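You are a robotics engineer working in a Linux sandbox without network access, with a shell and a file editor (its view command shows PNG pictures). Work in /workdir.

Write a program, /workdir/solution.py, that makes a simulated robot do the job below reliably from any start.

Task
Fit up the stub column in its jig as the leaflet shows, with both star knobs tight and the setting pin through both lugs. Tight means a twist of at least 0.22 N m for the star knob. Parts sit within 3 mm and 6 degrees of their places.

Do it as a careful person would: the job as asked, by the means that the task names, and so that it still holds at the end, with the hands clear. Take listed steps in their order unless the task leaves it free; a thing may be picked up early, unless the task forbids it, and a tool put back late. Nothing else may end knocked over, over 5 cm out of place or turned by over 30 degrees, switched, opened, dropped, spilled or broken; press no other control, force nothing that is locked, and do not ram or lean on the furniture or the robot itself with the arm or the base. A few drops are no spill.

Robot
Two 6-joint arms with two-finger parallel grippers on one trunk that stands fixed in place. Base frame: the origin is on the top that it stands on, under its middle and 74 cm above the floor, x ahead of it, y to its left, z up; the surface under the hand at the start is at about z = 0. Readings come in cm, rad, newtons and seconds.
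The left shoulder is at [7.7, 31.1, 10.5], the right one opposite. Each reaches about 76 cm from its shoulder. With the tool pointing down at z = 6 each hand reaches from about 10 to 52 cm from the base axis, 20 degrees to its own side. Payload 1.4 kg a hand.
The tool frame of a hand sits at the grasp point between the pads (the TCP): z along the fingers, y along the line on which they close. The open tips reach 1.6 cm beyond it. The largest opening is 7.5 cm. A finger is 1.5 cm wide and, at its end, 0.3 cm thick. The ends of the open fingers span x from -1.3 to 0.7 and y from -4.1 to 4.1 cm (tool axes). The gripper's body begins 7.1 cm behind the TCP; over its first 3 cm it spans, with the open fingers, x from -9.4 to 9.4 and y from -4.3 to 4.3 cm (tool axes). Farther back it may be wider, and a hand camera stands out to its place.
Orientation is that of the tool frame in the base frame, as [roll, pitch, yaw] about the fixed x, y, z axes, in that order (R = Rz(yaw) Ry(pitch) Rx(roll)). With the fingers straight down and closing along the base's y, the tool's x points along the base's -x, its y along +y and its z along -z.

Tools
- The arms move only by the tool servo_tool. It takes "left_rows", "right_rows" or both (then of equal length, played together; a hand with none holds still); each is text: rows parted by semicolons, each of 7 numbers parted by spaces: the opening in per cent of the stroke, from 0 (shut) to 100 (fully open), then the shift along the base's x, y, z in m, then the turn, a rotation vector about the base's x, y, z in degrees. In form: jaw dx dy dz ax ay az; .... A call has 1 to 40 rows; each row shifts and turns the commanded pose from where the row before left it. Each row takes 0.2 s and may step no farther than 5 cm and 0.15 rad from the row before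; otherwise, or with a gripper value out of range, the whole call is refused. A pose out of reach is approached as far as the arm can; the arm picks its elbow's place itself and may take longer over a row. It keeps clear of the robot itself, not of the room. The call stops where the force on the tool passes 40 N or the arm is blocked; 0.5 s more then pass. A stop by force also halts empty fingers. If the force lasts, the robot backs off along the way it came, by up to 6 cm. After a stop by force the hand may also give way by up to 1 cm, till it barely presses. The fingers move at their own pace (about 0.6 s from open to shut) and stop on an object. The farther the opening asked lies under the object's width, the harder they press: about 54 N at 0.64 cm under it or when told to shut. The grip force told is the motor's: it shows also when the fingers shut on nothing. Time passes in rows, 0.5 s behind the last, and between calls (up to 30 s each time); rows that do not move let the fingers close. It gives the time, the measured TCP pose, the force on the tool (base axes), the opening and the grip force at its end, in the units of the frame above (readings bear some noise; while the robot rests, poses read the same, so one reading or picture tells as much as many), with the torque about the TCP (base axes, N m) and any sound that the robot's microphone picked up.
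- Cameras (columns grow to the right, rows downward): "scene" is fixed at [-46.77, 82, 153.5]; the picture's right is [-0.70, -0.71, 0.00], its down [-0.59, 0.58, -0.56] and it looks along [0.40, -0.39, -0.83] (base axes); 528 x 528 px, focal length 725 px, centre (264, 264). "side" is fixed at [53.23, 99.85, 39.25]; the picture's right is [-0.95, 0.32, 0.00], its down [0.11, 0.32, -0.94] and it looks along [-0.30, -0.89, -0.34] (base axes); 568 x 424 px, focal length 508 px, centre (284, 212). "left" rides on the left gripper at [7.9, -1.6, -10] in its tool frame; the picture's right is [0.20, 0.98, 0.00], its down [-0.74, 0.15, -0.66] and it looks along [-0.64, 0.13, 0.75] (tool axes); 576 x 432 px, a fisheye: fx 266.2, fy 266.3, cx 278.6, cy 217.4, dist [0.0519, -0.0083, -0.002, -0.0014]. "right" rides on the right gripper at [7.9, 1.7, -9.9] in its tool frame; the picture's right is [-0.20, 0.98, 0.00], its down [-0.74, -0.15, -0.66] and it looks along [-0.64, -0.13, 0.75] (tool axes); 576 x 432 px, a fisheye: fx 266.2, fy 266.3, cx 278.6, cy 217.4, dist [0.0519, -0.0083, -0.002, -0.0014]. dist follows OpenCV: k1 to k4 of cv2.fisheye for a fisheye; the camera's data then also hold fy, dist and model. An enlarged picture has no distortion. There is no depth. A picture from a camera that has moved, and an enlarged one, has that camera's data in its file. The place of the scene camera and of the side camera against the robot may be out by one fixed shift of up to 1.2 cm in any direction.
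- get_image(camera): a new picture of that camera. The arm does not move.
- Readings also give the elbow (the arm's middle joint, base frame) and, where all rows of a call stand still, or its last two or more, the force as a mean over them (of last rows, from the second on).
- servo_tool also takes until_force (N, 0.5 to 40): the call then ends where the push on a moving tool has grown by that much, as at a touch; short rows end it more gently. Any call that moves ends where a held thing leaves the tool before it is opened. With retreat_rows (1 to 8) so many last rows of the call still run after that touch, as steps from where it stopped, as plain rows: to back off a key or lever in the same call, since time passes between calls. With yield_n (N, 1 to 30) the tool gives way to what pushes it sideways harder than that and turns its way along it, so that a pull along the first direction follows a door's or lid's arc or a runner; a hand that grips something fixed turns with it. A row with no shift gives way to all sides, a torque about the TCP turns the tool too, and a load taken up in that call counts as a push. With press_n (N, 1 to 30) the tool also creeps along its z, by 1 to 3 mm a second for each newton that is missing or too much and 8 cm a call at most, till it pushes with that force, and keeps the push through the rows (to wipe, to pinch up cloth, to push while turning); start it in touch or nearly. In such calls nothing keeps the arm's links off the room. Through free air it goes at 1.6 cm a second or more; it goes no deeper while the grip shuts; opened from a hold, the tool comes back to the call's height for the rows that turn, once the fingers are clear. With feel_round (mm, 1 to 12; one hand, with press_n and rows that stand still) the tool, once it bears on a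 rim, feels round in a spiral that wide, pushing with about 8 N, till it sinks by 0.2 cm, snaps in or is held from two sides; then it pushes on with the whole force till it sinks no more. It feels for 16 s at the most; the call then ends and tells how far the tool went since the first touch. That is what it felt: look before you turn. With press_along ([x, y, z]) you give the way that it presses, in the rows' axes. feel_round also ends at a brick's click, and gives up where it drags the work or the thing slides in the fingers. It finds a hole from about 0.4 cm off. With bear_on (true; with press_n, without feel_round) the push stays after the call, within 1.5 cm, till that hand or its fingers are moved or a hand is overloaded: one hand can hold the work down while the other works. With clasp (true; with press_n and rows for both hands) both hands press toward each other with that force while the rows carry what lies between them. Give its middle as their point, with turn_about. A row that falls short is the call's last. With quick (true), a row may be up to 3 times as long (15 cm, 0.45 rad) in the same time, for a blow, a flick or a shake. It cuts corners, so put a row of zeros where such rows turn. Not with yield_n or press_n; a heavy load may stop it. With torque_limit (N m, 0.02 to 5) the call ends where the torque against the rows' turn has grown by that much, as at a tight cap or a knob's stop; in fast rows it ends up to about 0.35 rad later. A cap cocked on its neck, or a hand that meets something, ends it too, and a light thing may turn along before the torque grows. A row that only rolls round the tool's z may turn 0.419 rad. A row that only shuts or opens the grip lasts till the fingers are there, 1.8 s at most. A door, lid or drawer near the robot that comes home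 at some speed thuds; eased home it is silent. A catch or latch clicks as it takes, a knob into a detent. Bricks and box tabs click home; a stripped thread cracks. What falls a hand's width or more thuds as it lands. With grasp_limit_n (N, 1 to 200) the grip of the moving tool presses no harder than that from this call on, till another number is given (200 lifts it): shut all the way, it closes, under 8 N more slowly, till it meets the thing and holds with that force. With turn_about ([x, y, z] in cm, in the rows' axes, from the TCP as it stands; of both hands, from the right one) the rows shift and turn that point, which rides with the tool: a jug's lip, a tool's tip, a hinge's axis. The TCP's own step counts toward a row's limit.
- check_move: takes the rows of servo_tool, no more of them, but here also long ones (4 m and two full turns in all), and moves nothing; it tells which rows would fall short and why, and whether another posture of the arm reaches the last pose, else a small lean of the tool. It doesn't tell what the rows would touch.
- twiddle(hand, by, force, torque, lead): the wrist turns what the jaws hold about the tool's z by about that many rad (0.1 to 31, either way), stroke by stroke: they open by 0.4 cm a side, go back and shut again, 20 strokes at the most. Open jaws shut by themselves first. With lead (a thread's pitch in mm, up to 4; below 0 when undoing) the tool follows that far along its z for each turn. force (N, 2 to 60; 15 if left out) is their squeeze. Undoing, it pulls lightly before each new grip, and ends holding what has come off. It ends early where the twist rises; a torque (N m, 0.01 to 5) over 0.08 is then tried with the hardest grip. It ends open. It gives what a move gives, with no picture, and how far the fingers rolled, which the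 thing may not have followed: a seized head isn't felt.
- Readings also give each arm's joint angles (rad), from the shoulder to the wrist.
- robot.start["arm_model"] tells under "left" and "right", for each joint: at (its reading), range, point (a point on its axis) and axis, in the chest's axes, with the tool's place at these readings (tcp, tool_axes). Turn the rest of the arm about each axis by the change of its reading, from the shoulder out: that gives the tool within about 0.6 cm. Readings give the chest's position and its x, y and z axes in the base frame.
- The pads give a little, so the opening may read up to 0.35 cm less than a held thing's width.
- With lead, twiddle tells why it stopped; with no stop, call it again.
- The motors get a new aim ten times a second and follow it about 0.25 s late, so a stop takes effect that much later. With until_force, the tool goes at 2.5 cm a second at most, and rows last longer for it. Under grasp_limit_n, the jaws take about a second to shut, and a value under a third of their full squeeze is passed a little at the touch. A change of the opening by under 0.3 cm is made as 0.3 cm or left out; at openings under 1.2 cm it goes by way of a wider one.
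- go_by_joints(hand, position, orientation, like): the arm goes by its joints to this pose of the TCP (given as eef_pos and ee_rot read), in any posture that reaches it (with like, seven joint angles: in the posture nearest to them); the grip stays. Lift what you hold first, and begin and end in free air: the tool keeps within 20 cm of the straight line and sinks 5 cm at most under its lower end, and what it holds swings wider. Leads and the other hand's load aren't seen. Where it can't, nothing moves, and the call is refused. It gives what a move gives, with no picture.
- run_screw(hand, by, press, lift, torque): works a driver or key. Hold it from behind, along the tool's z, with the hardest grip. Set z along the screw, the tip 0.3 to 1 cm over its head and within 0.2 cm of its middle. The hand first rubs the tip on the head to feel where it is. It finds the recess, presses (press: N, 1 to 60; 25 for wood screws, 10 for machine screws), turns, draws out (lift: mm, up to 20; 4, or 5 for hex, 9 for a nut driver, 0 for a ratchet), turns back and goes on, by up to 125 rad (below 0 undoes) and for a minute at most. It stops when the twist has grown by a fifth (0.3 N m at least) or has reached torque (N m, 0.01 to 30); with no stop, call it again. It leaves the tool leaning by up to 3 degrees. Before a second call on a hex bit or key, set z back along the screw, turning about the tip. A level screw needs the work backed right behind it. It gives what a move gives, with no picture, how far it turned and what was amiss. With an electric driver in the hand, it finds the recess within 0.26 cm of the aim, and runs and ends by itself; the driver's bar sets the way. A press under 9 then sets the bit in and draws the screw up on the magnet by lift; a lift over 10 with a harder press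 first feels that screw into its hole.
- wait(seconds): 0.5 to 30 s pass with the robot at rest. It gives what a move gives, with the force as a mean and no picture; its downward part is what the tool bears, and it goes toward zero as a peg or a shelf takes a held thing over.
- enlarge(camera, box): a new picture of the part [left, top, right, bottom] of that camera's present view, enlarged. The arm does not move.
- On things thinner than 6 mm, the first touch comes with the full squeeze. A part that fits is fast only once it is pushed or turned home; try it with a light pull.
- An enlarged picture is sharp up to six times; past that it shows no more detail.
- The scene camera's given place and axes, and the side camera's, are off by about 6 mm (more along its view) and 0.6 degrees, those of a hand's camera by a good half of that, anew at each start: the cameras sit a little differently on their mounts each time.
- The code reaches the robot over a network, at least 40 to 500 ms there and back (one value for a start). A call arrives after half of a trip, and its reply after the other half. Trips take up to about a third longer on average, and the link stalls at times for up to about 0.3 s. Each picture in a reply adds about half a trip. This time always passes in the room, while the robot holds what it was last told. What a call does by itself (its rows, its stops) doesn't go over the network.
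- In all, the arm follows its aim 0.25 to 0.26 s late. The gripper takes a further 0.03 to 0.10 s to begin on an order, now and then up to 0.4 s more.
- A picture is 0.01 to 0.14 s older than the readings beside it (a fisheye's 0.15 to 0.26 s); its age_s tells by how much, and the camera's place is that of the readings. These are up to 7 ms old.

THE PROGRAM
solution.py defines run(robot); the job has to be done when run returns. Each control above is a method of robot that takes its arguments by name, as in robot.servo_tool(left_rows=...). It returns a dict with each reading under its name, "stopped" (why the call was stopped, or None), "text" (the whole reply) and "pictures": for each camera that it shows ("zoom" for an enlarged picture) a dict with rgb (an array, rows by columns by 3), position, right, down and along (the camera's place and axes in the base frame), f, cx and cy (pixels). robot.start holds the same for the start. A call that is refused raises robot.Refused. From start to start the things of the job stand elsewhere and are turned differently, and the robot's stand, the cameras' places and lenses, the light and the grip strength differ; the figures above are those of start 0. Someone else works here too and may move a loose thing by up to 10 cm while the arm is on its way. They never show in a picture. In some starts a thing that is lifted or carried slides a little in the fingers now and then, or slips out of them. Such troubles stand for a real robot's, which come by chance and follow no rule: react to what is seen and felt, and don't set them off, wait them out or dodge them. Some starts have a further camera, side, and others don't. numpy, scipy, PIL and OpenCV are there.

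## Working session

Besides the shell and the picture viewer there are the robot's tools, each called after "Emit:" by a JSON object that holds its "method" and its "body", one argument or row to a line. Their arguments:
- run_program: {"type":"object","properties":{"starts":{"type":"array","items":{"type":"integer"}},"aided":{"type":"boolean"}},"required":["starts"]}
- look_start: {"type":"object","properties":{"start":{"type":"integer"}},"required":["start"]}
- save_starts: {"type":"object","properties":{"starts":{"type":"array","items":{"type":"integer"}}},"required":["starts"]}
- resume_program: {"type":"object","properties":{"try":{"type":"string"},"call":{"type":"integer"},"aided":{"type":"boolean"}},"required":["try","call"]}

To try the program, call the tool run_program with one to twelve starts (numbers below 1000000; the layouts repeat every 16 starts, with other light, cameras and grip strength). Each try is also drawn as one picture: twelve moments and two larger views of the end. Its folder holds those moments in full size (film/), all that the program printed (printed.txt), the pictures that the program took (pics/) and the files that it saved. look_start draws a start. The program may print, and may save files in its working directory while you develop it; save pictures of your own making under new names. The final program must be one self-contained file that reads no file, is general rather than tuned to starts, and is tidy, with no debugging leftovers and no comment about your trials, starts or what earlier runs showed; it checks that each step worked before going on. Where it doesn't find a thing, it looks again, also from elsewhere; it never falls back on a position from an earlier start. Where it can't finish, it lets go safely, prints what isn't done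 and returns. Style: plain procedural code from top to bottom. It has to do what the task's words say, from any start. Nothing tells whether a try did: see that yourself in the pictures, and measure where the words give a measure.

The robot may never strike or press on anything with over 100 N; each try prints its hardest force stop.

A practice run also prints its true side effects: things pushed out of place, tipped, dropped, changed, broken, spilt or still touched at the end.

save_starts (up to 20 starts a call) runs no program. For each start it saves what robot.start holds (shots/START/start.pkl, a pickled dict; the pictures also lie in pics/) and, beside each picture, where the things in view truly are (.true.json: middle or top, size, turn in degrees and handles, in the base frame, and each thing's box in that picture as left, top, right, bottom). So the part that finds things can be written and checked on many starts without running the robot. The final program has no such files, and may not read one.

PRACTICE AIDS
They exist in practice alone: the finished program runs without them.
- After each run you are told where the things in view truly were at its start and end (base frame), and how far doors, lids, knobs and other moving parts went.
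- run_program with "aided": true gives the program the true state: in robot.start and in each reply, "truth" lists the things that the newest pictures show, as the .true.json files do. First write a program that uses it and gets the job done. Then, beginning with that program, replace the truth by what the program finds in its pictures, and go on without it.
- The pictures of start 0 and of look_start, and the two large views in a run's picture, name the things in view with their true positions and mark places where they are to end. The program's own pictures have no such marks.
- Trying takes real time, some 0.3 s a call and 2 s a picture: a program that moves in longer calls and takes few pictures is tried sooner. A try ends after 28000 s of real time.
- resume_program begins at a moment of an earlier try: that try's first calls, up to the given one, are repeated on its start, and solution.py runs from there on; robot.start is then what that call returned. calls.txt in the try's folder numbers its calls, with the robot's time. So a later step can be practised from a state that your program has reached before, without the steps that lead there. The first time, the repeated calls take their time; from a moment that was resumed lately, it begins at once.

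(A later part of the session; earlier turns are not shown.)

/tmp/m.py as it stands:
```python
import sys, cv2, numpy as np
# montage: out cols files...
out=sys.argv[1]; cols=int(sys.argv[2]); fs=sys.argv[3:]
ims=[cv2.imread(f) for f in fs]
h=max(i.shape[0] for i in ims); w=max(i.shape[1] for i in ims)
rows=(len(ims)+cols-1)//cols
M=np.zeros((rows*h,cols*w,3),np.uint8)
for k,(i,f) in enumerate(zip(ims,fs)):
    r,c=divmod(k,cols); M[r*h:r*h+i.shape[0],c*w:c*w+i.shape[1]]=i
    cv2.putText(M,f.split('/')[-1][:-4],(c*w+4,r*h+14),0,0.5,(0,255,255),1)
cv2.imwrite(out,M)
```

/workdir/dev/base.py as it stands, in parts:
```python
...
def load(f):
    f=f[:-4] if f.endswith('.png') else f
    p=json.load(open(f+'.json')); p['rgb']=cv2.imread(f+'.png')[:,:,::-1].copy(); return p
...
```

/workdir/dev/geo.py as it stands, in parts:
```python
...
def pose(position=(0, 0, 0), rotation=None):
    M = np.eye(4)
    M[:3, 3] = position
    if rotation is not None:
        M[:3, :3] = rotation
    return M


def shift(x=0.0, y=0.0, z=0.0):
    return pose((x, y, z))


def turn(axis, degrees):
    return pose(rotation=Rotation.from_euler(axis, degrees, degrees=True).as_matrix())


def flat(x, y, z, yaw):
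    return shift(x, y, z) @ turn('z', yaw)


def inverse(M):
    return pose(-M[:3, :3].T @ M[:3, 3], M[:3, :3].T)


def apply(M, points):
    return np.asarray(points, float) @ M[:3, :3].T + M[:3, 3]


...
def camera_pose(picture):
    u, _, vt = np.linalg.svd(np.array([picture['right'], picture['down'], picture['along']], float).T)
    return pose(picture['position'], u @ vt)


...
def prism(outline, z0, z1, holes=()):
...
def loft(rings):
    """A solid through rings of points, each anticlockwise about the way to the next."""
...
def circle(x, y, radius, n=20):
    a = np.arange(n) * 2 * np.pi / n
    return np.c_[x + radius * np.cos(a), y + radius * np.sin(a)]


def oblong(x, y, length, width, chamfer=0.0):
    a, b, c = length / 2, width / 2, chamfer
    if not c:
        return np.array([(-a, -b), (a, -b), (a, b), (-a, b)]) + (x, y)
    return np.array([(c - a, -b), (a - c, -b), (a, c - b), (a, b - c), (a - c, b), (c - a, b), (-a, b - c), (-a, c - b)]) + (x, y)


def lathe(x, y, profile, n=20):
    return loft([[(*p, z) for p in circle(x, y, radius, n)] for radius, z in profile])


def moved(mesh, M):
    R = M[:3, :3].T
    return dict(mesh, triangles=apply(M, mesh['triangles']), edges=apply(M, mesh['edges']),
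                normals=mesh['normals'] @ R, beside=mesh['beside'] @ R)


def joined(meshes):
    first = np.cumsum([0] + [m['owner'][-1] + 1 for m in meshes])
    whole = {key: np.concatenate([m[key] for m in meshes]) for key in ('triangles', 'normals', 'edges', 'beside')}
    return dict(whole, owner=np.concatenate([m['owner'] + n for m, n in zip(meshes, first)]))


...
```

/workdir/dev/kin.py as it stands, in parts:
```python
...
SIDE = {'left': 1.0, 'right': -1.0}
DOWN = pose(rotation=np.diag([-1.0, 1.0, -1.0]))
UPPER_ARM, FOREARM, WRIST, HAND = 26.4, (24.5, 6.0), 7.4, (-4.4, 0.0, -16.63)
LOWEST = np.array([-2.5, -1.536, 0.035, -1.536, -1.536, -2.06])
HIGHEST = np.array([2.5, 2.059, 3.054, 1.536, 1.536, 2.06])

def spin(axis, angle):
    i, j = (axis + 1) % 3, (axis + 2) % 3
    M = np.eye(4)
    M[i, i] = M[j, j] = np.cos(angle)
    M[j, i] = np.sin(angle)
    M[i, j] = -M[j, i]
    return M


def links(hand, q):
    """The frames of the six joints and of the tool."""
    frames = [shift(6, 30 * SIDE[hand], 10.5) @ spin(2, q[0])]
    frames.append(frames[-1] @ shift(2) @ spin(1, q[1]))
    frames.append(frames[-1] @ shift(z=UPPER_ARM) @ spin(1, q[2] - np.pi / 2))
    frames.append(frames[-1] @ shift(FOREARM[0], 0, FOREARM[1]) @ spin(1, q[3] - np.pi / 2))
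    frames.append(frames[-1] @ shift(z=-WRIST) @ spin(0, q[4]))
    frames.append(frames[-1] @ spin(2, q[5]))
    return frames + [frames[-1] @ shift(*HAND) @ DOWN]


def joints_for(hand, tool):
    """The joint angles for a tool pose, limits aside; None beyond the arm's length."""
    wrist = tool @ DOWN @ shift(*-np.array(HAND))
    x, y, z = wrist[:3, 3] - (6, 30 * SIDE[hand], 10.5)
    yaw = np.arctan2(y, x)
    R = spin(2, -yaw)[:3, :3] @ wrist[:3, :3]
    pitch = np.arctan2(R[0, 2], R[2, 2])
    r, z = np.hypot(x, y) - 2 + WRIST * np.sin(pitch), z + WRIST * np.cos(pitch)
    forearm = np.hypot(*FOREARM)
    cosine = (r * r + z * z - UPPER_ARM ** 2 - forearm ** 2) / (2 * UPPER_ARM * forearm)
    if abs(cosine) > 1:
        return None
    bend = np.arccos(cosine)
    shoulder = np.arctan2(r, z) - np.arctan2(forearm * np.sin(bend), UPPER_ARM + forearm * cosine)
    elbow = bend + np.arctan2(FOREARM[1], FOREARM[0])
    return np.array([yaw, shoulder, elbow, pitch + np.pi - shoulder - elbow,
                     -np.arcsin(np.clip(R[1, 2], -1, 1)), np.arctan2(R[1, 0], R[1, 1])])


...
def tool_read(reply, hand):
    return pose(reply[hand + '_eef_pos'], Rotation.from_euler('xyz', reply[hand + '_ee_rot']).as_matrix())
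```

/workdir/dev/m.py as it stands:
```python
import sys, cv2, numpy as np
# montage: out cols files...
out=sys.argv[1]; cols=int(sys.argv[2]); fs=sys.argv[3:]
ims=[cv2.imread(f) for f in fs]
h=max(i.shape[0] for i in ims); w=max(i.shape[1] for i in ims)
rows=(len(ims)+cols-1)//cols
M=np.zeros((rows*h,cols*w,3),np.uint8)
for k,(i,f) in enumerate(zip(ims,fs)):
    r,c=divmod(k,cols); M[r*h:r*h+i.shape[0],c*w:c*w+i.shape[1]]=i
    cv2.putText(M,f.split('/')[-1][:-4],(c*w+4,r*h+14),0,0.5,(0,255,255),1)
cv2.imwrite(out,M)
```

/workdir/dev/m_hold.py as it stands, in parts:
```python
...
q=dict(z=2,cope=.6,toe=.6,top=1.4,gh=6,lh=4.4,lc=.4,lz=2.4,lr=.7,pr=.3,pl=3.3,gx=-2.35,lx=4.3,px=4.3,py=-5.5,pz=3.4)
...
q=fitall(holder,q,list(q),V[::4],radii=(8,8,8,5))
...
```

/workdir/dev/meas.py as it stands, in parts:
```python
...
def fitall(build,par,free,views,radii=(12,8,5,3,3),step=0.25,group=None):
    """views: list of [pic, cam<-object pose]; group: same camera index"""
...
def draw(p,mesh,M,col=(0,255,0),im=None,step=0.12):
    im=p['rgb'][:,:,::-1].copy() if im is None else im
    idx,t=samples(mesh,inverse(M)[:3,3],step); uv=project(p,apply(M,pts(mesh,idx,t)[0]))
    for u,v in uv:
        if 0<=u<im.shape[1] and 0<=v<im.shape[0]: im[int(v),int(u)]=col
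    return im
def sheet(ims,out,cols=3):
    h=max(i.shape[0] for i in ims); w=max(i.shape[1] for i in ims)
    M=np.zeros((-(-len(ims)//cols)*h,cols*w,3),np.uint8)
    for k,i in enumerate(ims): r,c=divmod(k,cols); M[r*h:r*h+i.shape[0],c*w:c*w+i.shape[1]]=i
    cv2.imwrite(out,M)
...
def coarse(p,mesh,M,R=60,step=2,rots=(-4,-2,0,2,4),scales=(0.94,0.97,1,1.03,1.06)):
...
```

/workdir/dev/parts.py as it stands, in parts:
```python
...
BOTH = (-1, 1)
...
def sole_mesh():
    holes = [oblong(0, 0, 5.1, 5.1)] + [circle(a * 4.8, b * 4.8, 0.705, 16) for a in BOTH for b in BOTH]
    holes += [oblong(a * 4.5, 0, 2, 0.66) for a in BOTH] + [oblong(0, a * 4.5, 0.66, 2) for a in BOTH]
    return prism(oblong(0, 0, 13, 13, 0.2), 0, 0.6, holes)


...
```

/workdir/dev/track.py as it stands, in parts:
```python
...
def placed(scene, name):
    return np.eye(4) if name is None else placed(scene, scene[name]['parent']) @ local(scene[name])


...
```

```bash
cd /workdir/dev; python3 - <<'E'
s=open('kin.py').read()
a=s.index('def spin'); b=s.index('def joints_for')
s=s[:a]+'''def spin(axis, angle):
    i, j = (axis + 1) % 3, (axis + 2) % 3
    M = np.zeros(np.shape(angle) + (4, 4))
    M[..., axis, axis] = M[..., 3, 3] = 1
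    M[..., i, i] = M[..., j, j] = np.cos(angle)
    M[..., j, i] = np.sin(angle)
    M[..., i, j] = -M[..., j, i]
    return M


def links(hand, q):
    """The frames of the six joints and of the tool, for one set of angles or for many."""
    frames = [shift(6, 30 * SIDE[hand], 10.5) @ spin(2, q[..., 0])]
    frames.append(frames[-1] @ shift(2) @ spin(1, q[..., 1]))
    frames.append(frames[-1] @ shift(z=UPPER_ARM) @ spin(1, q[..., 2] - np.pi / 2))
    frames.append(frames[-1] @ shift(FOREARM[0], 0, FOREARM[1]) @ spin(1, q[..., 3] - np.pi / 2))
    frames.append(frames[-1] @ shift(z=-WRIST) @ spin(0, q[..., 4]))
    frames.append(frames[-1] @ spin(2, q[..., 5]))
    return frames + [frames[-1] @ shift(*HAND) @ DOWN]


'''+s[b:]
open('kin.py','w').write(s)
E
cd ..; P=runs/004_start8/pics; python3 dev/m.py /tmp/m1.png 3 $P/078_zoom.png $P/080_zoom.png $P/101_zoom.png $P/094_zoom.png $P/038_zoom.png $P/047_zoom.png; cat dev/m_hold.py dev/m_rest.py
```

```text
from meas import *
D='../runs/004_start8/pics/'
UP=turn('x',90)   # outline (x,z) -> stands upright, thickness along y
def gusset(q): return moved(prism([(0,q['cope']),(q['cope'],0),(3.7,0),(3.7,q['toe']),(q['top'],q['gh']),(0,q['gh'])],-.3,.3),UP)
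def lug(q):
    h=q['lh'];c=q['lc']
    return moved(prism([(-2.2,0),(2.2,0),(2.2,h-c),(2.2-c,h),(c-2.2,h),(-2.2,h-c)],-.3,.3,[circle(0,q['lz'],q['lr'])]),UP)
def pin(q): return moved(lathe(0,0,[(q['pr'],-4.5),(.6,-q['pl']),(.6,q['pl']),(q['pr'],4.5)]),turn('y',90))
def holder(q):
    # x: along the gussets, toward their upright edge
    z=q['z']; L=[prism(oblong(0,0,15.5,20),0,z)]
    for k in range(4): L.append(moved(gusset(q),flat(q['gx'],7.5-5*k,z,180)))
    for k in range(2): L.append(moved(lug(q),flat(q['lx'],7.5-5*k,z,0)))
    L.append(moved(pin(q),shift(q['px'],q['py'],q['pz'])))
    return joined(L)
q=dict(z=2,cope=.6,toe=.6,top=1.4,gh=6,lh=4.4,lc=.4,lz=2.4,lr=.7,pr=.3,pl=3.3,gx=-2.35,lx=4.3,px=4.3,py=-5.5,pz=3.4)
W=flat(27.4,-14.5,0,-15)
V=[];G=[]
for g,ns in enumerate(((77,78,79,80),(84,85,86,87),(91,92,93,94),(98,99,100,101),(105,106,107,108))):
    p=load(D+f'{ns[0]:03d}_zoom'); v=[[p,coarse(p,holder(q),inverse(camera_pose(p))@W,40)]]
    fitall(holder,q,[],v,radii=(12,8,5))
    for n in ns: V.append([load(D+f'{n:03d}_zoom'),v[0][1]]); G.append(g)
q=fitall(holder,q,list(q),V[::4],radii=(8,8,8,5))
for i,v in enumerate(V): v[1]=V[i//4*4][1]
q=fitall(holder,q,list(q),V,radii=(8,8,8,8,5,3),group=G)
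for p,M in V[::4]:
    E=W@inverse(M)@inverse(camera_pose(p)); C=W@inverse(M)
    print((C[:3,3]-camera_pose(p)[:3,3]).round(2),np.degrees(to_twist(E)[3:]).round(2))
sheet([draw(V[i][0],holder(q),V[i][1]) for i in(4,12,13,14,15,17)],'/tmp/m2.png')
import pickle; pickle.dump((q,V),open('/tmp/hold.pkl','wb'))
from meas import *
D='../runs/004_start8/pics/'
ims=[]
def strap(q): return prism(oblong(0,0,7,2.4,q['ch']),0,1,[circle(q['hx'],0,q['hr'])])
def post(q):
    L=[prism(oblong(0,0,5,5,q['ch']),0,q['h'],[oblong(0,0,q['in'],q['in'],q['ci'])])]
    for a in(-1,1): L.append(prism(oblong(a*q['tx'],0,q['tw'],q['tl']),q['h'],q['th']))
    return joined(L)
for build,q,W,ns,R in((strap,dict(ch=.2,hx=0,hr=.55),flat(44.5,55.7,0,30),(53,57),90),(post,dict(ch=.2,h=10,ci=.1,tx=2.35,tw=.3,tl=2,th=10.6,**{'in':4.4}),flat(13.9,47.8,0,-38),(63,66,70),90)):
    V=[]
    for n in ns:
        p=load(D+f'{n:03d}_zoom'); V.append([p,coarse(p,build(q),inverse(camera_pose(p))@W,R)])
    q=fitall(build,q,list(q),V,radii=(16,12,12,8,8,8,5,3,3))
    for p,M in V:
        E=W@inverse(M)@inverse(camera_pose(p)); C=W@inverse(M)
        print((C[:3,3]-camera_pose(p)[:3,3]).round(2),np.degrees(to_twist(E)[3:]).round(2))
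    ims.extend(draw(p,build(q),M) for p,M in V[:2])
sheet(ims,'/tmp/m1.png',2)
```

View /tmp/m1.png

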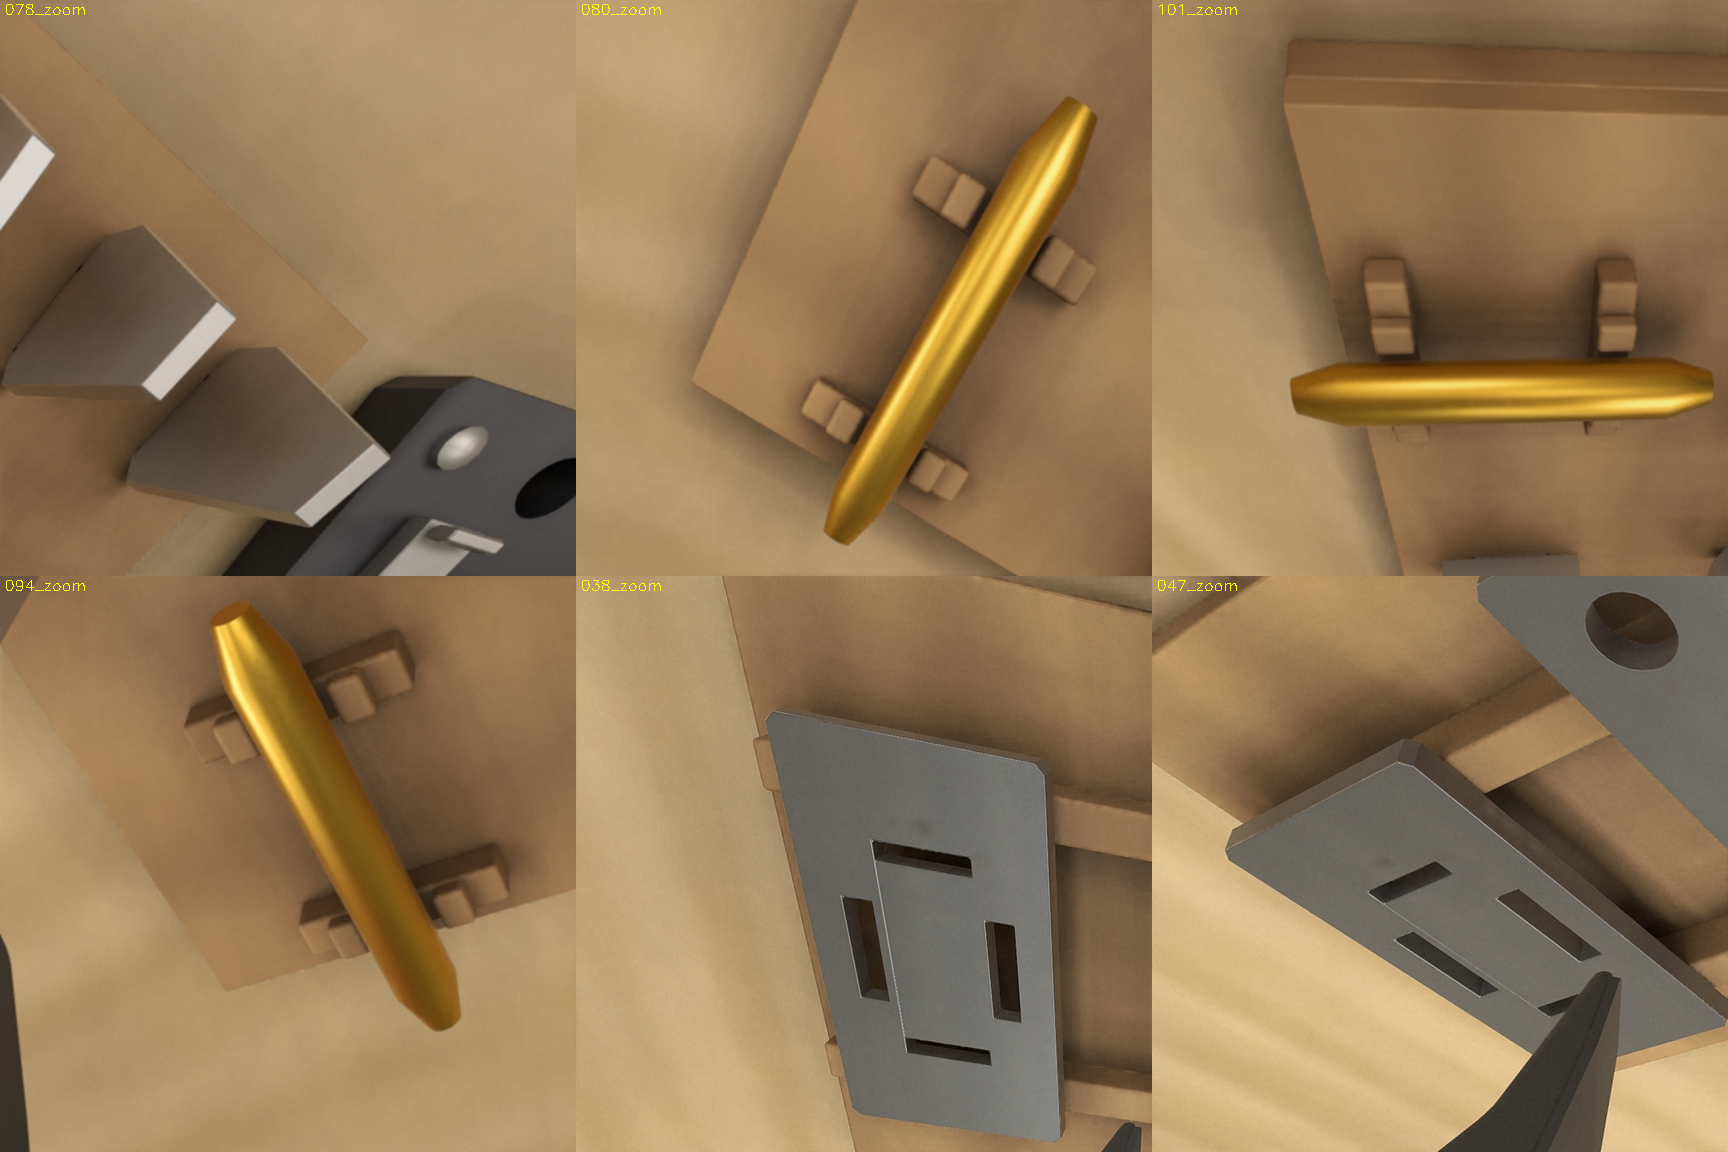

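```bash
cd /workdir/dev; cat > m_more.py <<'E'
from meas import *
from parts import sole_mesh,BOTH
import pickle
D='../runs/004_start8/pics/'
ims=[]
q0,V=pickle.load(open('/tmp/hold.pkl','rb'))
def cr(q):
    L=[prism(oblong(0,0,15.5,20),0,2),moved(moved(lathe(0,0,[(.34,-4.5),(.6,-3.55),(.6,3.55),(.34,4.5)]),turn('y',90)),shift(q['px'],q['py'],q['pz']))]
    for a in BOTH:
        L.append(prism(oblong(q['cx']+a*q['d'],q['cy'],q['w'],q['l']),2,q['h']))
        for b in BOTH: L.append(prism(oblong(q['cx']+a*q['d'],q['cy']+b*q['e'],q['w'],q['t']),q['h'],3.2))
    return joined(L)
q=dict(px=4.25,py=-5.5,pz=3.42,cx=4.25,cy=-5.5,d=2.5,w=.8,l=4,h=2.8,e=1.1,t=.5)
W=[[V[i][0],V[i][1]] for i in(3,11,15,0,8,12)]
q=fitall(cr,q,list(q),W,radii=(8,8,8,5,5,3),group=[0,1,2,0,1,2],step=.1)
ims+=[draw(W[i][0],cr(q),W[i][1]) for i in(0,1)]
def head(): return prism(oblong(0,0,9.4,5.6,.2),0,.6,[oblong(a*2.35,0,.4,2.1) for a in BOTH]+[oblong(0,a*1.6,2.4,.66) for a in BOTH])
def rest(q):
    L=[prism(oblong(0,0,q['w'],q['l']),0,q['h']),moved(sole_mesh(),shift(0,q['sy'],2)),moved(head(),shift(0,q['hy'],2))]
    for a in BOTH: L.append(prism(oblong(a*q['r'],0,q['t'],q['rl']),q['h'],2))
    return joined(L)
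q=dict(w=15,l=23.5,h=.6,sy=-5.25,hy=7.75,r=3.1,t=1.,rl=22.5)
t=[x for x in __import__('json').load(open('../shots/8/pics/000_scene.true.json'))['things'] if x['name']=='plate rest'][0]
R=flat(*t['centre'][:2],0,t['yaw']); W=[];G=[]
for g,ns in enumerate(((31,32),(36,37,38),(41,42,43),(45,46,47))):
    p=load(D+f'{ns[0]:03d}_left'); v=[[p,coarse(p,rest(q),inverse(camera_pose(p))@R,24,1)]]
    fitall(rest,q,[],v,radii=(5,3,3))
    W.append(v[0]); G.append(g)
    for n in ns[1:]: W.append([load(D+f'{n:03d}_zoom'),v[0][1]]); G.append(g)
q=fitall(rest,q,list(q),W,radii=(8,8,8,8,8,5,3),group=G)
ims+=[draw(W[i][0],rest(q),W[i][1]) for i in(2,4)]
def knob(q):
    a=np.arange(36)*np.pi/18; r=q['r']+q['a']*np.cos(6*a)+q['b']*np.cos(12*a)
    return joined([prism(np.c_[r*np.cos(a),r*np.sin(a)],q['z'],2.4,[circle(0,0,q['hr'])]),lathe(0,0,[(q['fr'],0),(q['fr'],q['z'])],24)])
t=[x for x in __import__('json').load(open('../shots/8/pics/000_scene.true.json'))['things'] if x['name']=='star knob']; print(t)
q=dict(r=1.78,a=.17,b=0,z=.6,hr=.5,fr=1.4); W=[]
for n,k in((114,(47,5,-92)),(117,(47,5,-92))):
    p=load(D+f'{n:03d}_zoom'); c=[x for x in t if x['centre'][1]>0][0]
    W.append([p,coarse(p,knob(q),inverse(camera_pose(p))@flat(*c['centre'][:2],0,c['yaw']),260,2,range(-30,30,5))])
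q=fitall(knob,q,list(q),W,radii=(24,16,12,8,8,8,8,5,3),step=.1)
ims+=[draw(p,knob(q),M,step=.05) for p,M in W]
sheet(ims,'/tmp/m1.png')
E
python3 m_more.py
```

```text
median px 0.41 {'px': 4.255, 'py': -5.496, 'pz': 3.455, 'cx': 4.257, 'cy': -5.504, 'd': 2.307, 'w': 0.752, 'l': 3.957, 'h': 2.746, 'e': 1.06, 't': 0.551}
median px 0.2 {}
median px 0.43 {}
median px 0.19 {}
median px 0.19 {}
median px 0.21 {'w': 14.973, 'l': 23.521, 'h': 0.779, 'sy': -5.253, 'hy': 7.761, 'r': 3.269, 't': 1.43, 'rl': 22.485}
[{'name': 'star knob', 'centre': [47.3, 5.1, 1.2], 'size': [3.9, 3.4, 2.4], 'yaw': -92.0, 'tilt': 0, 'foot_top_z': [0.0, 2.4], 'box': [348, 210, 370, 231]}, {'name': 'star knob', 'centre': [55.1, -23.4, 1.2], 'size': [3.9, 3.4, 2.4], 'yaw': -156.0, 'tilt': 0, 'foot_top_z': [0.0, 2.4]}]
median px 0.26 {'r': 1.826, 'a': 0.216, 'b': -0.002, 'z': 0.849, 'hr': 0.562, 'fr': 1.283}
```

View /tmp/m1.png

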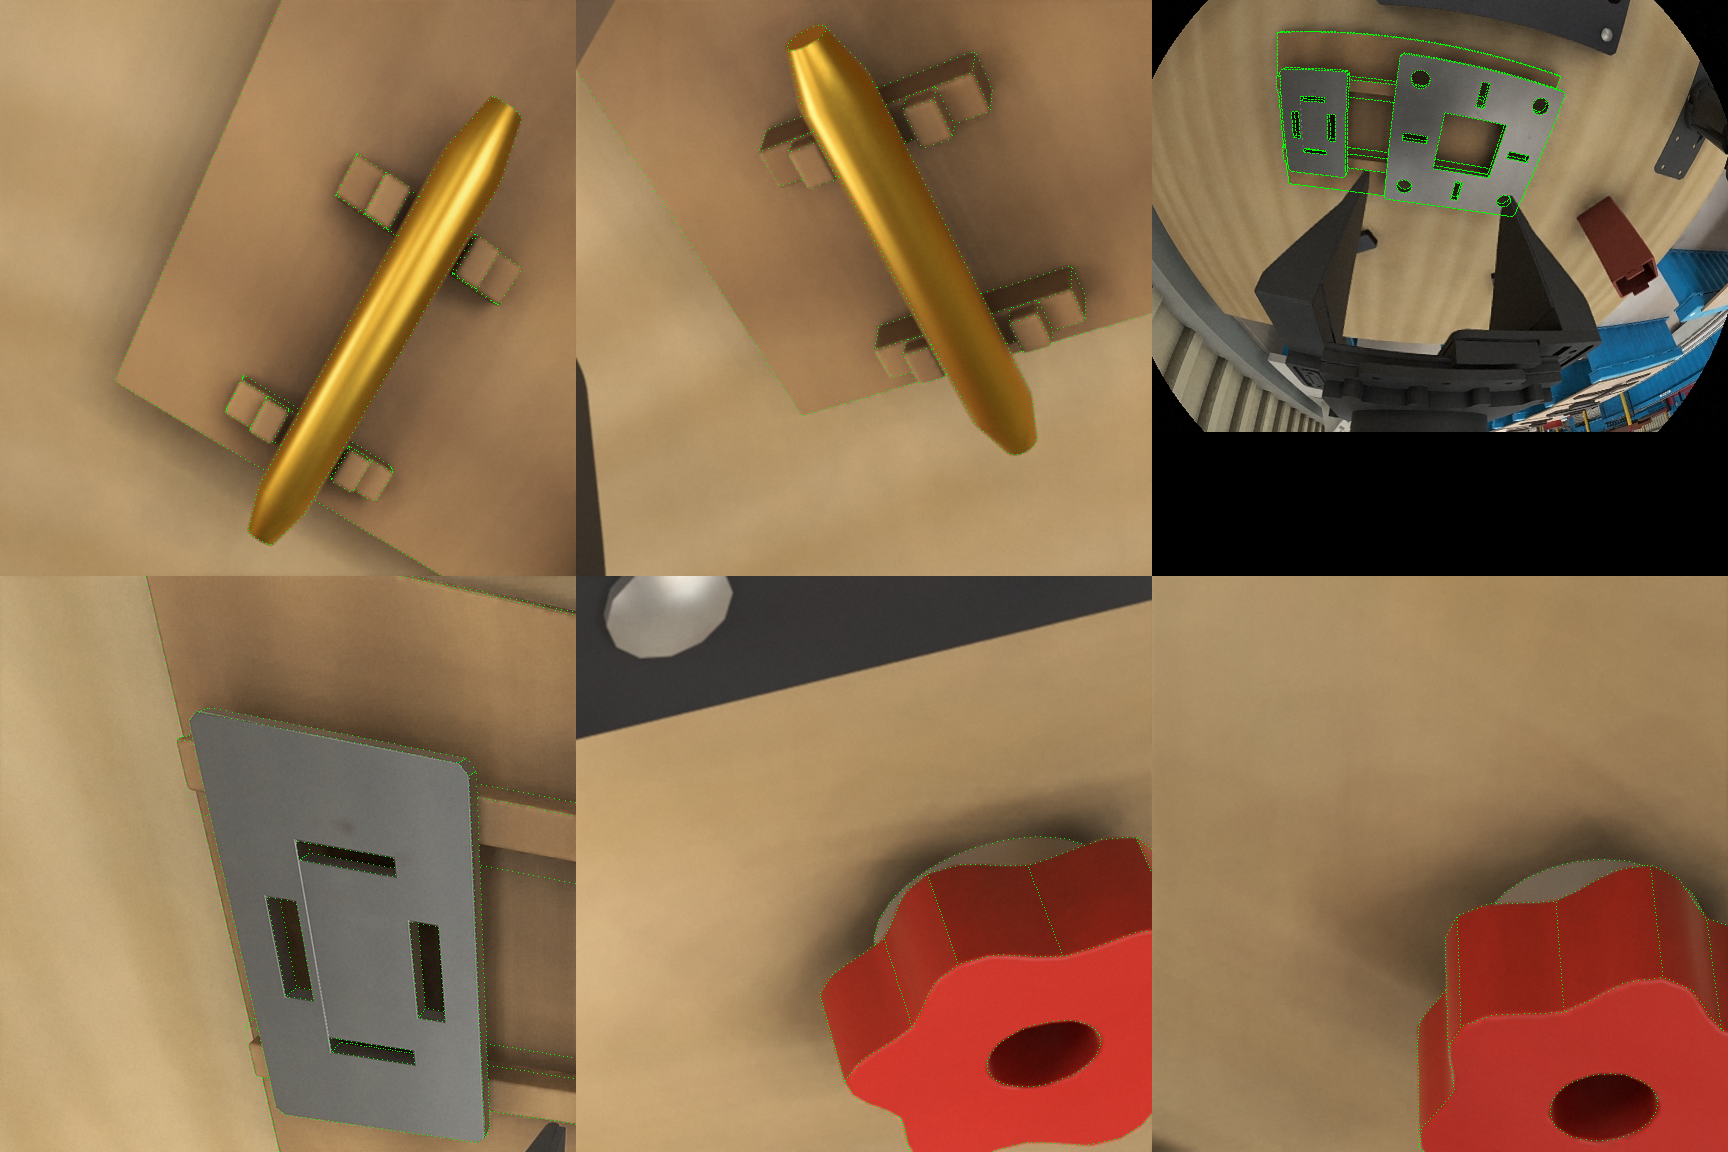

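```bash
cd /workdir/dev; cat > parts.py <<'E'
from track import *

# ---------------------------------------------------------------- the shapes of things
# Each thing's frame lies on the face that it rests on. Blocks are what the arms keep clear of.

BOTH = (-1, 1)
UPRIGHT = turn('x', 90)
BOARD = turn('y', -32)


def jig_mesh():
    solids = [prism(oblong(0, 0, 19, 30, 0.4), 0, 2, [circle(a * 7.8, y, 0.8, 14) for a in BOTH for y in range(-10, 11, 5)])]
    for a in BOTH:
        solids += [lathe(a * 4.8, -a * 4.8, [(0.65, 2), (0.65, 2.9), (0.3, 3.72)], 14),
                   lathe(a * 4.5, a * 9, [(0.5, 2), (0.5, 4.62)], 14),
                   prism(oblong(a * 4.5, a * 12.1, 3.55, 1.8), 2, 2.58)]
        for b in BOTH:
            solids += [prism(oblong(a * 4.5 + b * 1.565, a * 12.1, 0.4, 1.55), 2.58, 3.2),
                       prism(circle(a * 8.1, b * 13.6, 0.5, 14), 2, 2.03)]
    return joined(solids)


def holder_mesh():
    solids = [prism(oblong(0, 0, 15.5, 20), 0, 2)]
    for a in BOTH:
        solids.append(prism(oblong(4.25 + a * 2.3, -5.5, 0.8, 4), 2, 2.8))
        solids += [prism(oblong(4.25 + a * 2.3, -5.5 + b * 1.06, 0.8, 0.58), 2.8, 3.2) for b in BOTH]
    return joined(solids)


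def rest_mesh():
    return joined([prism(oblong(0, 0, 15, 23.5), 0, 0.8)] + [prism(oblong(a * 3.05, 0, 1, 22.5), 0.8, 2) for a in BOTH])


def sole_mesh():
    holes = [oblong(0, 0, 5.1, 5.1)] + [circle(a * 4.8, b * 4.8, 0.705, 16) for a in BOTH for b in BOTH]
    holes += [oblong(a * 4.5, 0, 2, 0.66) for a in BOTH] + [oblong(0, a * 4.5, 0.66, 2) for a in BOTH]
    return prism(oblong(0, 0, 13, 13, 0.2), 0, 0.6, holes)


def head_mesh():
    holes = [oblong(a * 2.35, 0, 0.4, 2.1) for a in BOTH] + [oblong(0, a * 1.6, 2.4, 0.66) for a in BOTH]
    return prism(oblong(0, 0, 9.4, 5.6, 0.2), 0, 0.6, holes)


def post_mesh():
    tube = prism(oblong(0, 0, 5, 5, 0.2), 0, 10, [oblong(0, 0, 4.4, 4.4, 0.1)])
    return joined([tube] + [prism(oblong(a * 2.35, 0, 0.3, 2), 10, 10.6) for a in BOTH])


def knob_mesh():
    angle = np.arange(36) * np.pi / 18
    radius = 1.76 + 0.2 * np.cos(6 * angle)
    star = np.c_[radius * np.cos(angle), radius * np.sin(angle)]
    return joined([prism(star, 0.9, 2.4, [circle(0, 0, 0.54)]), lathe(0, 0, [(1.25, 0), (1.25, 0.9)], 24)])


def tabbed(profile, tab, holes=()):
    """An upright plate whose profile begins and ends on its foot, with a tab below."""
    under = [(-tab / 2, 0), (-tab / 2, -0.6), (tab / 2, -0.6), (tab / 2, 0)]
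    return moved(prism(under + profile, -0.3, 0.3, holes), UPRIGHT)


MESH = {
    'jig': jig_mesh(), 'holder': holder_mesh(), 'rest': rest_mesh(),
    'leaflet': moved(prism(oblong(0, 0, 0.3, 42), 0, 30), inverse(BOARD)),
    'sole': sole_mesh(), 'head': head_mesh(), 'post': post_mesh(), 'knob': knob_mesh(),
    'strap': prism(oblong(0, 0, 7, 2.4, 0.2), 0, 1, [circle(0, 0, 0.58)]),
    'gusset': tabbed([(1.8, 0), (1.8, 1.15), (-0.3, 6), (-1.9, 6), (-1.9, 0.6), (-1.3, 0)], 1.9),
    'lug': tabbed([(2.2, 0), (2.2, 4.1), (1.9, 4.4), (-1.9, 4.4), (-2.2, 4.1), (-2.2, 0)], 2.3, [circle(0, 2.6, 0.7)]),
    'pin': moved(lathe(0, 0, [(0.34, -4.5), (0.6, -3.55), (0.6, 3.55), (0.34, 4.5)], 24), turn('y', 90))}


def block(x, y, length, width, low, high, frame=np.eye(4)):
    return frame @ shift(x, y, (low + high) / 2), np.array([length, width, high - low]) / 2


BLOCKS = {
    'jig': [block(0, 0, 19, 30, 0, 2)] + [b for a in BOTH for b in (
        block(a * 4.8, -a * 4.8, 1.2, 1.2, 2, 3.7), block(a * 4.5, a * 9, 1, 1, 2, 4.6), block(a * 4.5, a * 12.1, 3.6, 1.8, 2, 3.2))],
    'holder': [block(0, 0, 15.5, 20, 0, 2)] + [b for a in BOTH for b in (
        block(4.25 + a * 2.3, -5.5, 0.8, 4, 2, 2.8), block(4.25 + a * 2.3, -5.5, 0.8, 2.7, 2.8, 3.2))],
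    'rest': [block(0, 0, 15, 23.5, 0, 0.8)] + [block(a * 3.05, 0, 1, 22.5, 0.8, 2) for a in BOTH],
    'leaflet': [block(5, 0, 11, 43, 0, 31, inverse(BOARD)), block(10, 0, 20, 43, 0, 1)],
    'sole': [block(0, 0, 13, 13, 0, 0.6)], 'head': [block(0, 0, 9.4, 5.6, 0, 0.6)],
    'post': [block(0, 0, 5, 5, 0, 10), block(0, 0, 5, 2, 10, 10.6)],
    'knob': [block(0, 0, 3.8, 3.8, 0, 2.4)], 'strap': [block(0, 0, 7, 2.4, 0, 1)],
    'gusset': [block(-0.05, 0, 3.7, 0.6, -0.6, 2.5), block(-0.35, 0, 3.1, 0.6, 2.5, 4.2), block(-0.7, 0, 2.4, 0.6, 4.2, 6)],
    'lug': [block(0, 0, 4.4, 0.6, -0.6, 4.4)], 'pin': [block(0, 0, 9, 1.2, -0.6, 0.6)]}

# A finger's sections in the tool frame: z, front, back, and its inner and outer side beyond the opening.
FINGER = [(-6.3, 0.55, -7.9, 0.4, 2.7), (-3.3, 0.42, -5.18, 0.216, 1.646), (-1.09, 0.37, -3.2, 0.085, 0.76),
          (0.2, 0.36, -2.03, 0.005, 0.538), (1.6, 0.37, -0.756, 0.0, 0.285)]
PALM = prism(oblong(-4.3, 0, 10.6, 9.8), -16, -6.3)


def fingers_mesh(opening, spare=0.0):
    fingers = []
    for side in BOTH:
        rings = []
        for z, front, back, inner, outer in FINGER:
            ring = [(back - spare, inner - spare), (front + spare, inner - spare),
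                    (front + spare, outer + spare), (back - spare, inner + 0.25 + spare)]
            rings.append([(x, side * (opening / 2 + y), z + spare) for x, y in ring[::side]])
        fingers.append(loft(rings))
    return joined(fingers)
E
cat > arm.py <<'E'
from parts import *

# ---------------------------------------------------------------- keeping clear
# The cell is a dict: the robot, its newest readings, the things (a scene) and each hand's calibration and load.

STROKE = 7.5
STAND = [block(0, 0, 11, 11, 0, 9), block(-3, 0, 9, 9, 9, 30), block(-8, 0, 14, 16, 30, 80)] + [
    b for side in BOTH for b in (block(6, 30 * side, 11, 11, 0, 15), block(5, 30 * side, 9, 21, 0, 2))]
ARM_BALLS = {1: [(0, 0, z, 4.3) for z in (10, 16, 21)],
             2: [(0, 0, 0, 5.2), (5, 0, 5, 4.6), (11, 0, 6, 4), (17, 0, 6, 4), (24.5, 0, 6, 4.6)],
             3: [(0, 0, -7.4, 4.6), (4, 0, -7.4, 3.6), (-4, 0, -7.4, 3.6)]}


class Trouble(Exception):
    """A step did not work."""


def kind_of(name):
    return name.split()[0]


def hand_balls(hand, opening):
    """Balls, as x, y, z and radius in the tool frame, that wrap the gripper and its camera."""
    z = np.r_[np.arange(1.6, -2, -0.45), -2.6, -3.4, -4.4, -5.4]
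    front, back, inner, outer = (np.interp(z, *np.array(FINGER).T[[0, k]]) for k in range(1, 5))
    front = np.maximum(front, 0.7)
    balls = [np.c_[x, side * (opening / 2 + y), z, 0 * z] for side in BOTH
             for x, y in ((front, inner), (front, outer), (back, inner), (back, inner + 0.3), ((front + back) / 2, outer * 0.8))]
    balls.append([(x, y, -7.4, 1.1) for x in np.linspace(-8.5, 0, 6) for y in np.linspace(-4, 4, 6)])
    balls.append([(0, side * (opening / 2 + 1.7), -6.8, 1.1) for side in BOTH])
    balls.append([(-4.4, 0, z, 3.6) for z in (-11, -14, -17)])
    balls.append([(x, -SIDE[hand] * (0.2 * x), z, r) for x, z, r in ((1, -11, 1.8), (3.5, -11, 1.5), (5.8, -11, 1.6), (8.3, -10.5, 2.1))])
    return np.vstack(balls)


def thing_balls(kind, M):
    points = []
    for frame, half in BLOCKS[kind]:
        grid = np.meshgrid(*(np.linspace(-h, h, int(np.ceil(h / 0.8)) + 1) for h in half))
        grid = np.stack(grid, -1).reshape(-1, 3)
        points.append(apply(M @ frame, grid[(np.abs(grid) > half - 1e-6).sum(1) > 1]))
    points = np.vstack(points)
    return np.c_[points, np.zeros(len(points))]


def carried(frames, balls):
    balls = np.asarray(balls, float)
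    centres = balls[:, :3] @ frames[:, :3, :3].transpose(0, 2, 1) + frames[:, None, :3, 3]
    return np.concatenate([centres, np.tile(balls[:, 3:], (len(frames), 1, 1))], 2)


def joints_read(cell, hand):
    q = joints_for(hand, tool_read(cell['now'], hand))
    if q is None or q[2] < 0.45:
        a = cell['now'][hand + '_joint angles']
        q = np.array([-a[0] * SIDE[hand], a[1], a[3], a[4], (a[5] - np.pi / 2) * SIDE[hand], a[6] * SIDE[hand]])
    return q


def joints_now(cell, hand):
    return joints_read(cell, hand) + cell[hand]['offsets']


def tool_now(cell, hand):
    """Where the tool truly is: the readings, with the joints' offsets and what the last look added."""
    q, drift = joints_read(cell, hand), cell[hand]['drift']
    tool = tool_read(cell['now'], hand) @ inverse(links(hand, q)[-1]) @ links(hand, q + cell[hand]['offsets'])[-1]
    return pose(tool[:3, 3] + drift[:3, 3], drift[:3, :3] @ tool[:3, :3])


def obstacles(cell, hand=None, without=()):
    """The blocks round an arm, the other arm's among them if a hand is named."""
    things = cell['things']
    blocks = STAND + cell['unseen']
    for name in things:
        if name not in without and things[name]['parent'] not in SIDE and name not in SIDE:
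            M = placed(things, name)
            blocks = blocks + [(M @ frame, half) for frame, half in BLOCKS[kind_of(name)]]
    if hand:
        other = 'right' if hand == 'left' else 'left'
        frames = links(other, joints_now(cell, other))
        blocks = blocks + [block(0, 0, 10, 10, 0, 31, frames[1]), block(11, 0, 36, 10, -4, 11, frames[2]),
                           block(0, 0, 15, 10, -12, 4, frames[3]), block(0, 0, 21, 13, -20, 2, frames[6])]
    return np.array([inverse(frame) for frame, _ in blocks]), np.array([half for _, half in blocks])


def clearance(cell, hand, q, balls, blocks):
    """The least gap, for each row of joint angles, between the arm and the table, the blocks and itself."""
    frames = links(hand, np.atleast_2d(q))
    limbs = np.concatenate([carried(frames[k], b) for k, b in ARM_BALLS.items()], 1)
    gripper = carried(frames[-1], balls)
    own = gripper[:, ::-1][:, balls[::-1, 3] > 0][:, :, None] - limbs[:, None, :8] * (1, 1, 1, -1)
    least = (np.linalg.norm(own[..., :3], axis=3) - own[..., 3]).min((1, 2)) + 2
    everything = np.concatenate([limbs[:, 3:], gripper], 1)
    centres, radii = everything[..., :3], everything[..., 3]
    least = np.minimum(least, (centres[..., 2] - radii).min(1))
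    for back, half in zip(*blocks):
        tools = np.linalg.norm(np.maximum(np.abs(apply(back, frames[-1][:, :3, 3])) - half, 0), axis=1)
        if tools.min() < 25 or half.max() > 7:
            outside = np.abs(apply(back, centres)) - half
            gap = np.linalg.norm(np.maximum(outside, 0), axis=2) + np.minimum(outside.max(2), 0)
            least = np.minimum(least, (gap - radii).min(1))
    return least


def leeway(q):
    """How far the nearest joint is from its limit."""
    return -1.0 if q is None else np.minimum(q - LOWEST, HIGHEST - q).min()


def load_balls(cell, hand):
    balls = [hand_balls(hand, cell['now'][hand + '_grip_width'])]
    for name, thing in cell['things'].items():
        if thing['parent'] == hand:
            balls.append(thing_balls(kind_of(name), thing['at']))
    return np.vstack(balls)


def between(a, b, step=0.04):
    return np.linspace(a, b, int(np.abs(b - a).max() / step) + 2)


def route(cell, hand, goal):
    """Joint angles to pass through, so that the arm and its load stay clear on the way to the goal."""
    start, balls, blocks = joints_now(cell, hand), load_balls(cell, hand), obstacles(cell, hand)
    ends = np.array([start, goal])
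    places, gaps = links(hand, ends)[-1][:, :3, 3], clearance(cell, hand, ends, balls, blocks)

    def free(a, b):
        for step in (0.2, 0.03):
            q = between(a, b, step)
            away = np.linalg.norm(links(hand, q)[-1][:, None, :3, 3] - places, axis=2)
            if (clearance(cell, hand, q, balls, blocks) < np.minimum(2.5, (gaps - 0.15 + 0.15 * away).min(1))).any():
                return False
        return True

    if free(start, goal):
        return [start, goal]
    rng = np.random.default_rng(0)
    for spread in (0.3, 0.6, 1.0, 1.5):
        near = []
        for end in ends:
            tries = end + spread * (rng.normal(size=(40, 6)) * (0.3, 0.25, 0.3, 0.3, 0.3, 0.4) + (0, -0.4, 0, 0.1, 0, 0))
            tries = np.clip(tries, LOWEST + 0.1, HIGHEST - 0.1)
            near.append([end] + list(itertools.islice((q for q in tries if q[2] > 0.4 and free(end, q)), 8)))
        pairs = sorted(itertools.product(*near), key=lambda p: np.linalg.norm(np.diff([start, *p, goal], axis=0), axis=1).sum())
        for a, b in pairs[1:]:
            if free(a, b):
                return [start] + [q for q in (a, b) if not (q == ends).all(1).any()] + [goal]
    raise Trouble(f'the {hand} arm has no clear way')


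# ---------------------------------------------------------------- moving

def step_between(a, b):
    """The shift, and the turn about the TCP, from one pose to another, in the base's axes."""
    return np.r_[b[:3, 3] - a[:3, 3], Rotation.from_matrix(b[:3, :3] @ a[:3, :3].T).as_rotvec()]


def servo(cell, hand, steps, **options):
    jaw = 100 * cell[hand]['jaw'] / STROKE
    rows = [' '.join(f'{v:.5f}' for v in (jaw, *step[:3] / 100, *np.degrees(step[3:]))) for step in np.array(steps, float)]
    for first in range(0, len(rows), 40):
        cell['now'] = cell['robot'].servo_tool(**{hand + '_rows': ';'.join(rows[first:first + 40])}, **options)
        if cell['now']['stopped']:
            break
    cell['things'][hand]['at'] = tool_now(cell, hand)
    return cell['now']['stopped']


def eased(count):
    t = np.linspace(0, 1, count + 1)
    return t * t * (3 - 2 * t)


def travel(cell, hand, goal):
    """Goes through free air to these joint angles."""
    cell[hand]['drift'] = np.eye(4)
    stops = np.array(route(cell, hand, goal)) - cell[hand]['offsets']
    for stop in stops[1:]:
        start = joints_read(cell, hand)
        tools = links(hand, np.linspace(start, stop, 21))[-1]
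        pace = np.abs([step_between(a, b) for a, b in zip(tools, tools[1:])])
        count = int(30 * max(np.linalg.norm(pace[:, :3], axis=1).max() / 3.5, np.linalg.norm(pace[:, 3:], axis=1).max() / 0.13)) + 3
        tools = links(hand, start + eased(count)[:, None] * (stop - start))[-1]
        if servo(cell, hand, [step_between(a, b) for a, b in zip(tools, tools[1:])]):
            raise Trouble(f'the {hand} arm was stopped on its way')


def step_to(cell, hand, tool):
    """The step of the readings that takes the true tool to this pose."""
    now, read = tool_now(cell, hand), tool_read(cell['now'], hand)
    q = joints_read(cell, hand)
    change = np.zeros(6)
    for turned, angles in ((1, q), (-1, q + cell[hand]['offsets'])):
        frames = links(hand, angles)
        axes = np.array([frames[k][:3, axis] for k, axis in enumerate((2, 1, 1, 1, 0, 2))])
        arms = frames[-1][:3, 3] - np.array([frame[:3, 3] for frame in frames[:6]])
        J = np.vstack([np.cross(axes, arms).T, axes.T])
        if turned > 0:
            J_read = J
    step = step_between(now, tool)
    weights = np.array([1, 1, 1, 20, 20, 20])
    A = J * weights[:, None]
    change = np.linalg.solve(A.T @ A + 0.5 * np.eye(6), A.T @ (step * weights))
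    return step + (J_read - J) @ change


def glide(cell, hand, tool, speed=1.0, **options):
    """Goes straight to a pose close by, by so many cm a row."""
    step = step_to(cell, hand, tool)
    count = int(1.5 * max(np.linalg.norm(step[:3]) / speed, np.linalg.norm(step[3:]) / 0.06)) + 1
    return servo(cell, hand, np.diff(eased(count))[:, None] * step, **options)


def miss(cell, hand, tool, point=(0, 0, 0)):
    """How far, in cm and degrees, a point of the tool is from where this pose would put it."""
    step = step_between(tool_now(cell, hand) @ shift(*point), tool @ shift(*point))
    return np.linalg.norm(step[:3]), np.degrees(np.linalg.norm(step[3:]))


def settle(cell, hand, tool, within=0.1, point=(0, 0, 0), tries=6):
    """Nudges the tool until it rests at the pose in spite of the joints' friction."""
    for _ in range(tries):
        far, turned = miss(cell, hand, tool, point)
        if far < within and turned < 0.2 + 6 * within:
            return True
        if servo(cell, hand, [step_to(cell, hand, tool) * 0.45] * 2):
            return False
    return False


def open_to(cell, hand, opening, **options):
    cell[hand]['jaw'] = float(np.clip(opening, 0, STROKE))
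    servo(cell, hand, np.zeros((3, 6)), **options)
    return cell['now'][hand + '_grip_width']
E
sed -i '1i import itertools' geo.py
python3 - <<'E'
import sys; sys.path.insert(0,'/workdir/dev')
from arm import *
import pickle
np.set_printoptions(precision=3,suppress=True)
for i in (0,1):
  s=pickle.load(open(f'/workdir/shots/{i}/start.pkl','rb'))
  for h in SIDE: print(joints_for(h,tool_read(s,h)),s[h+'_joint angles'])
E
grep -v get_image ../runs/007_start8/calls.txt | cut -c1-200 | sed -n 20,22p; ls ../runs/007_start8
```

```text
[ 0.585  0.119  1.764  1.256  0.006 -0.581] [-0.585, 0.119, 0.0, 1.763, 1.257, 1.576, -0.579]
[ 0.006  0.464  1.282  1.432  0.004 -0.007] [0.007, 0.463, 0.0, 1.285, 1.429, 1.567, 0.007]
[-0.006  0.451  1.371  1.34  -0.008  0.006] [0.007, 0.45, 0.0, 1.372, 1.339, 1.564, 0.007]
[ 0.006  0.463  1.267  1.45   0.002 -0.008] [0.005, 0.463, 0.0, 1.267, 1.45, 1.569, 0.007]
28 56.2 s servo_tool
30 58.5 s servo_tool
32 61.6 s servo_tool
calls.txt
film
film.png
log.pkl
pics
printed.txt
solution.py
```

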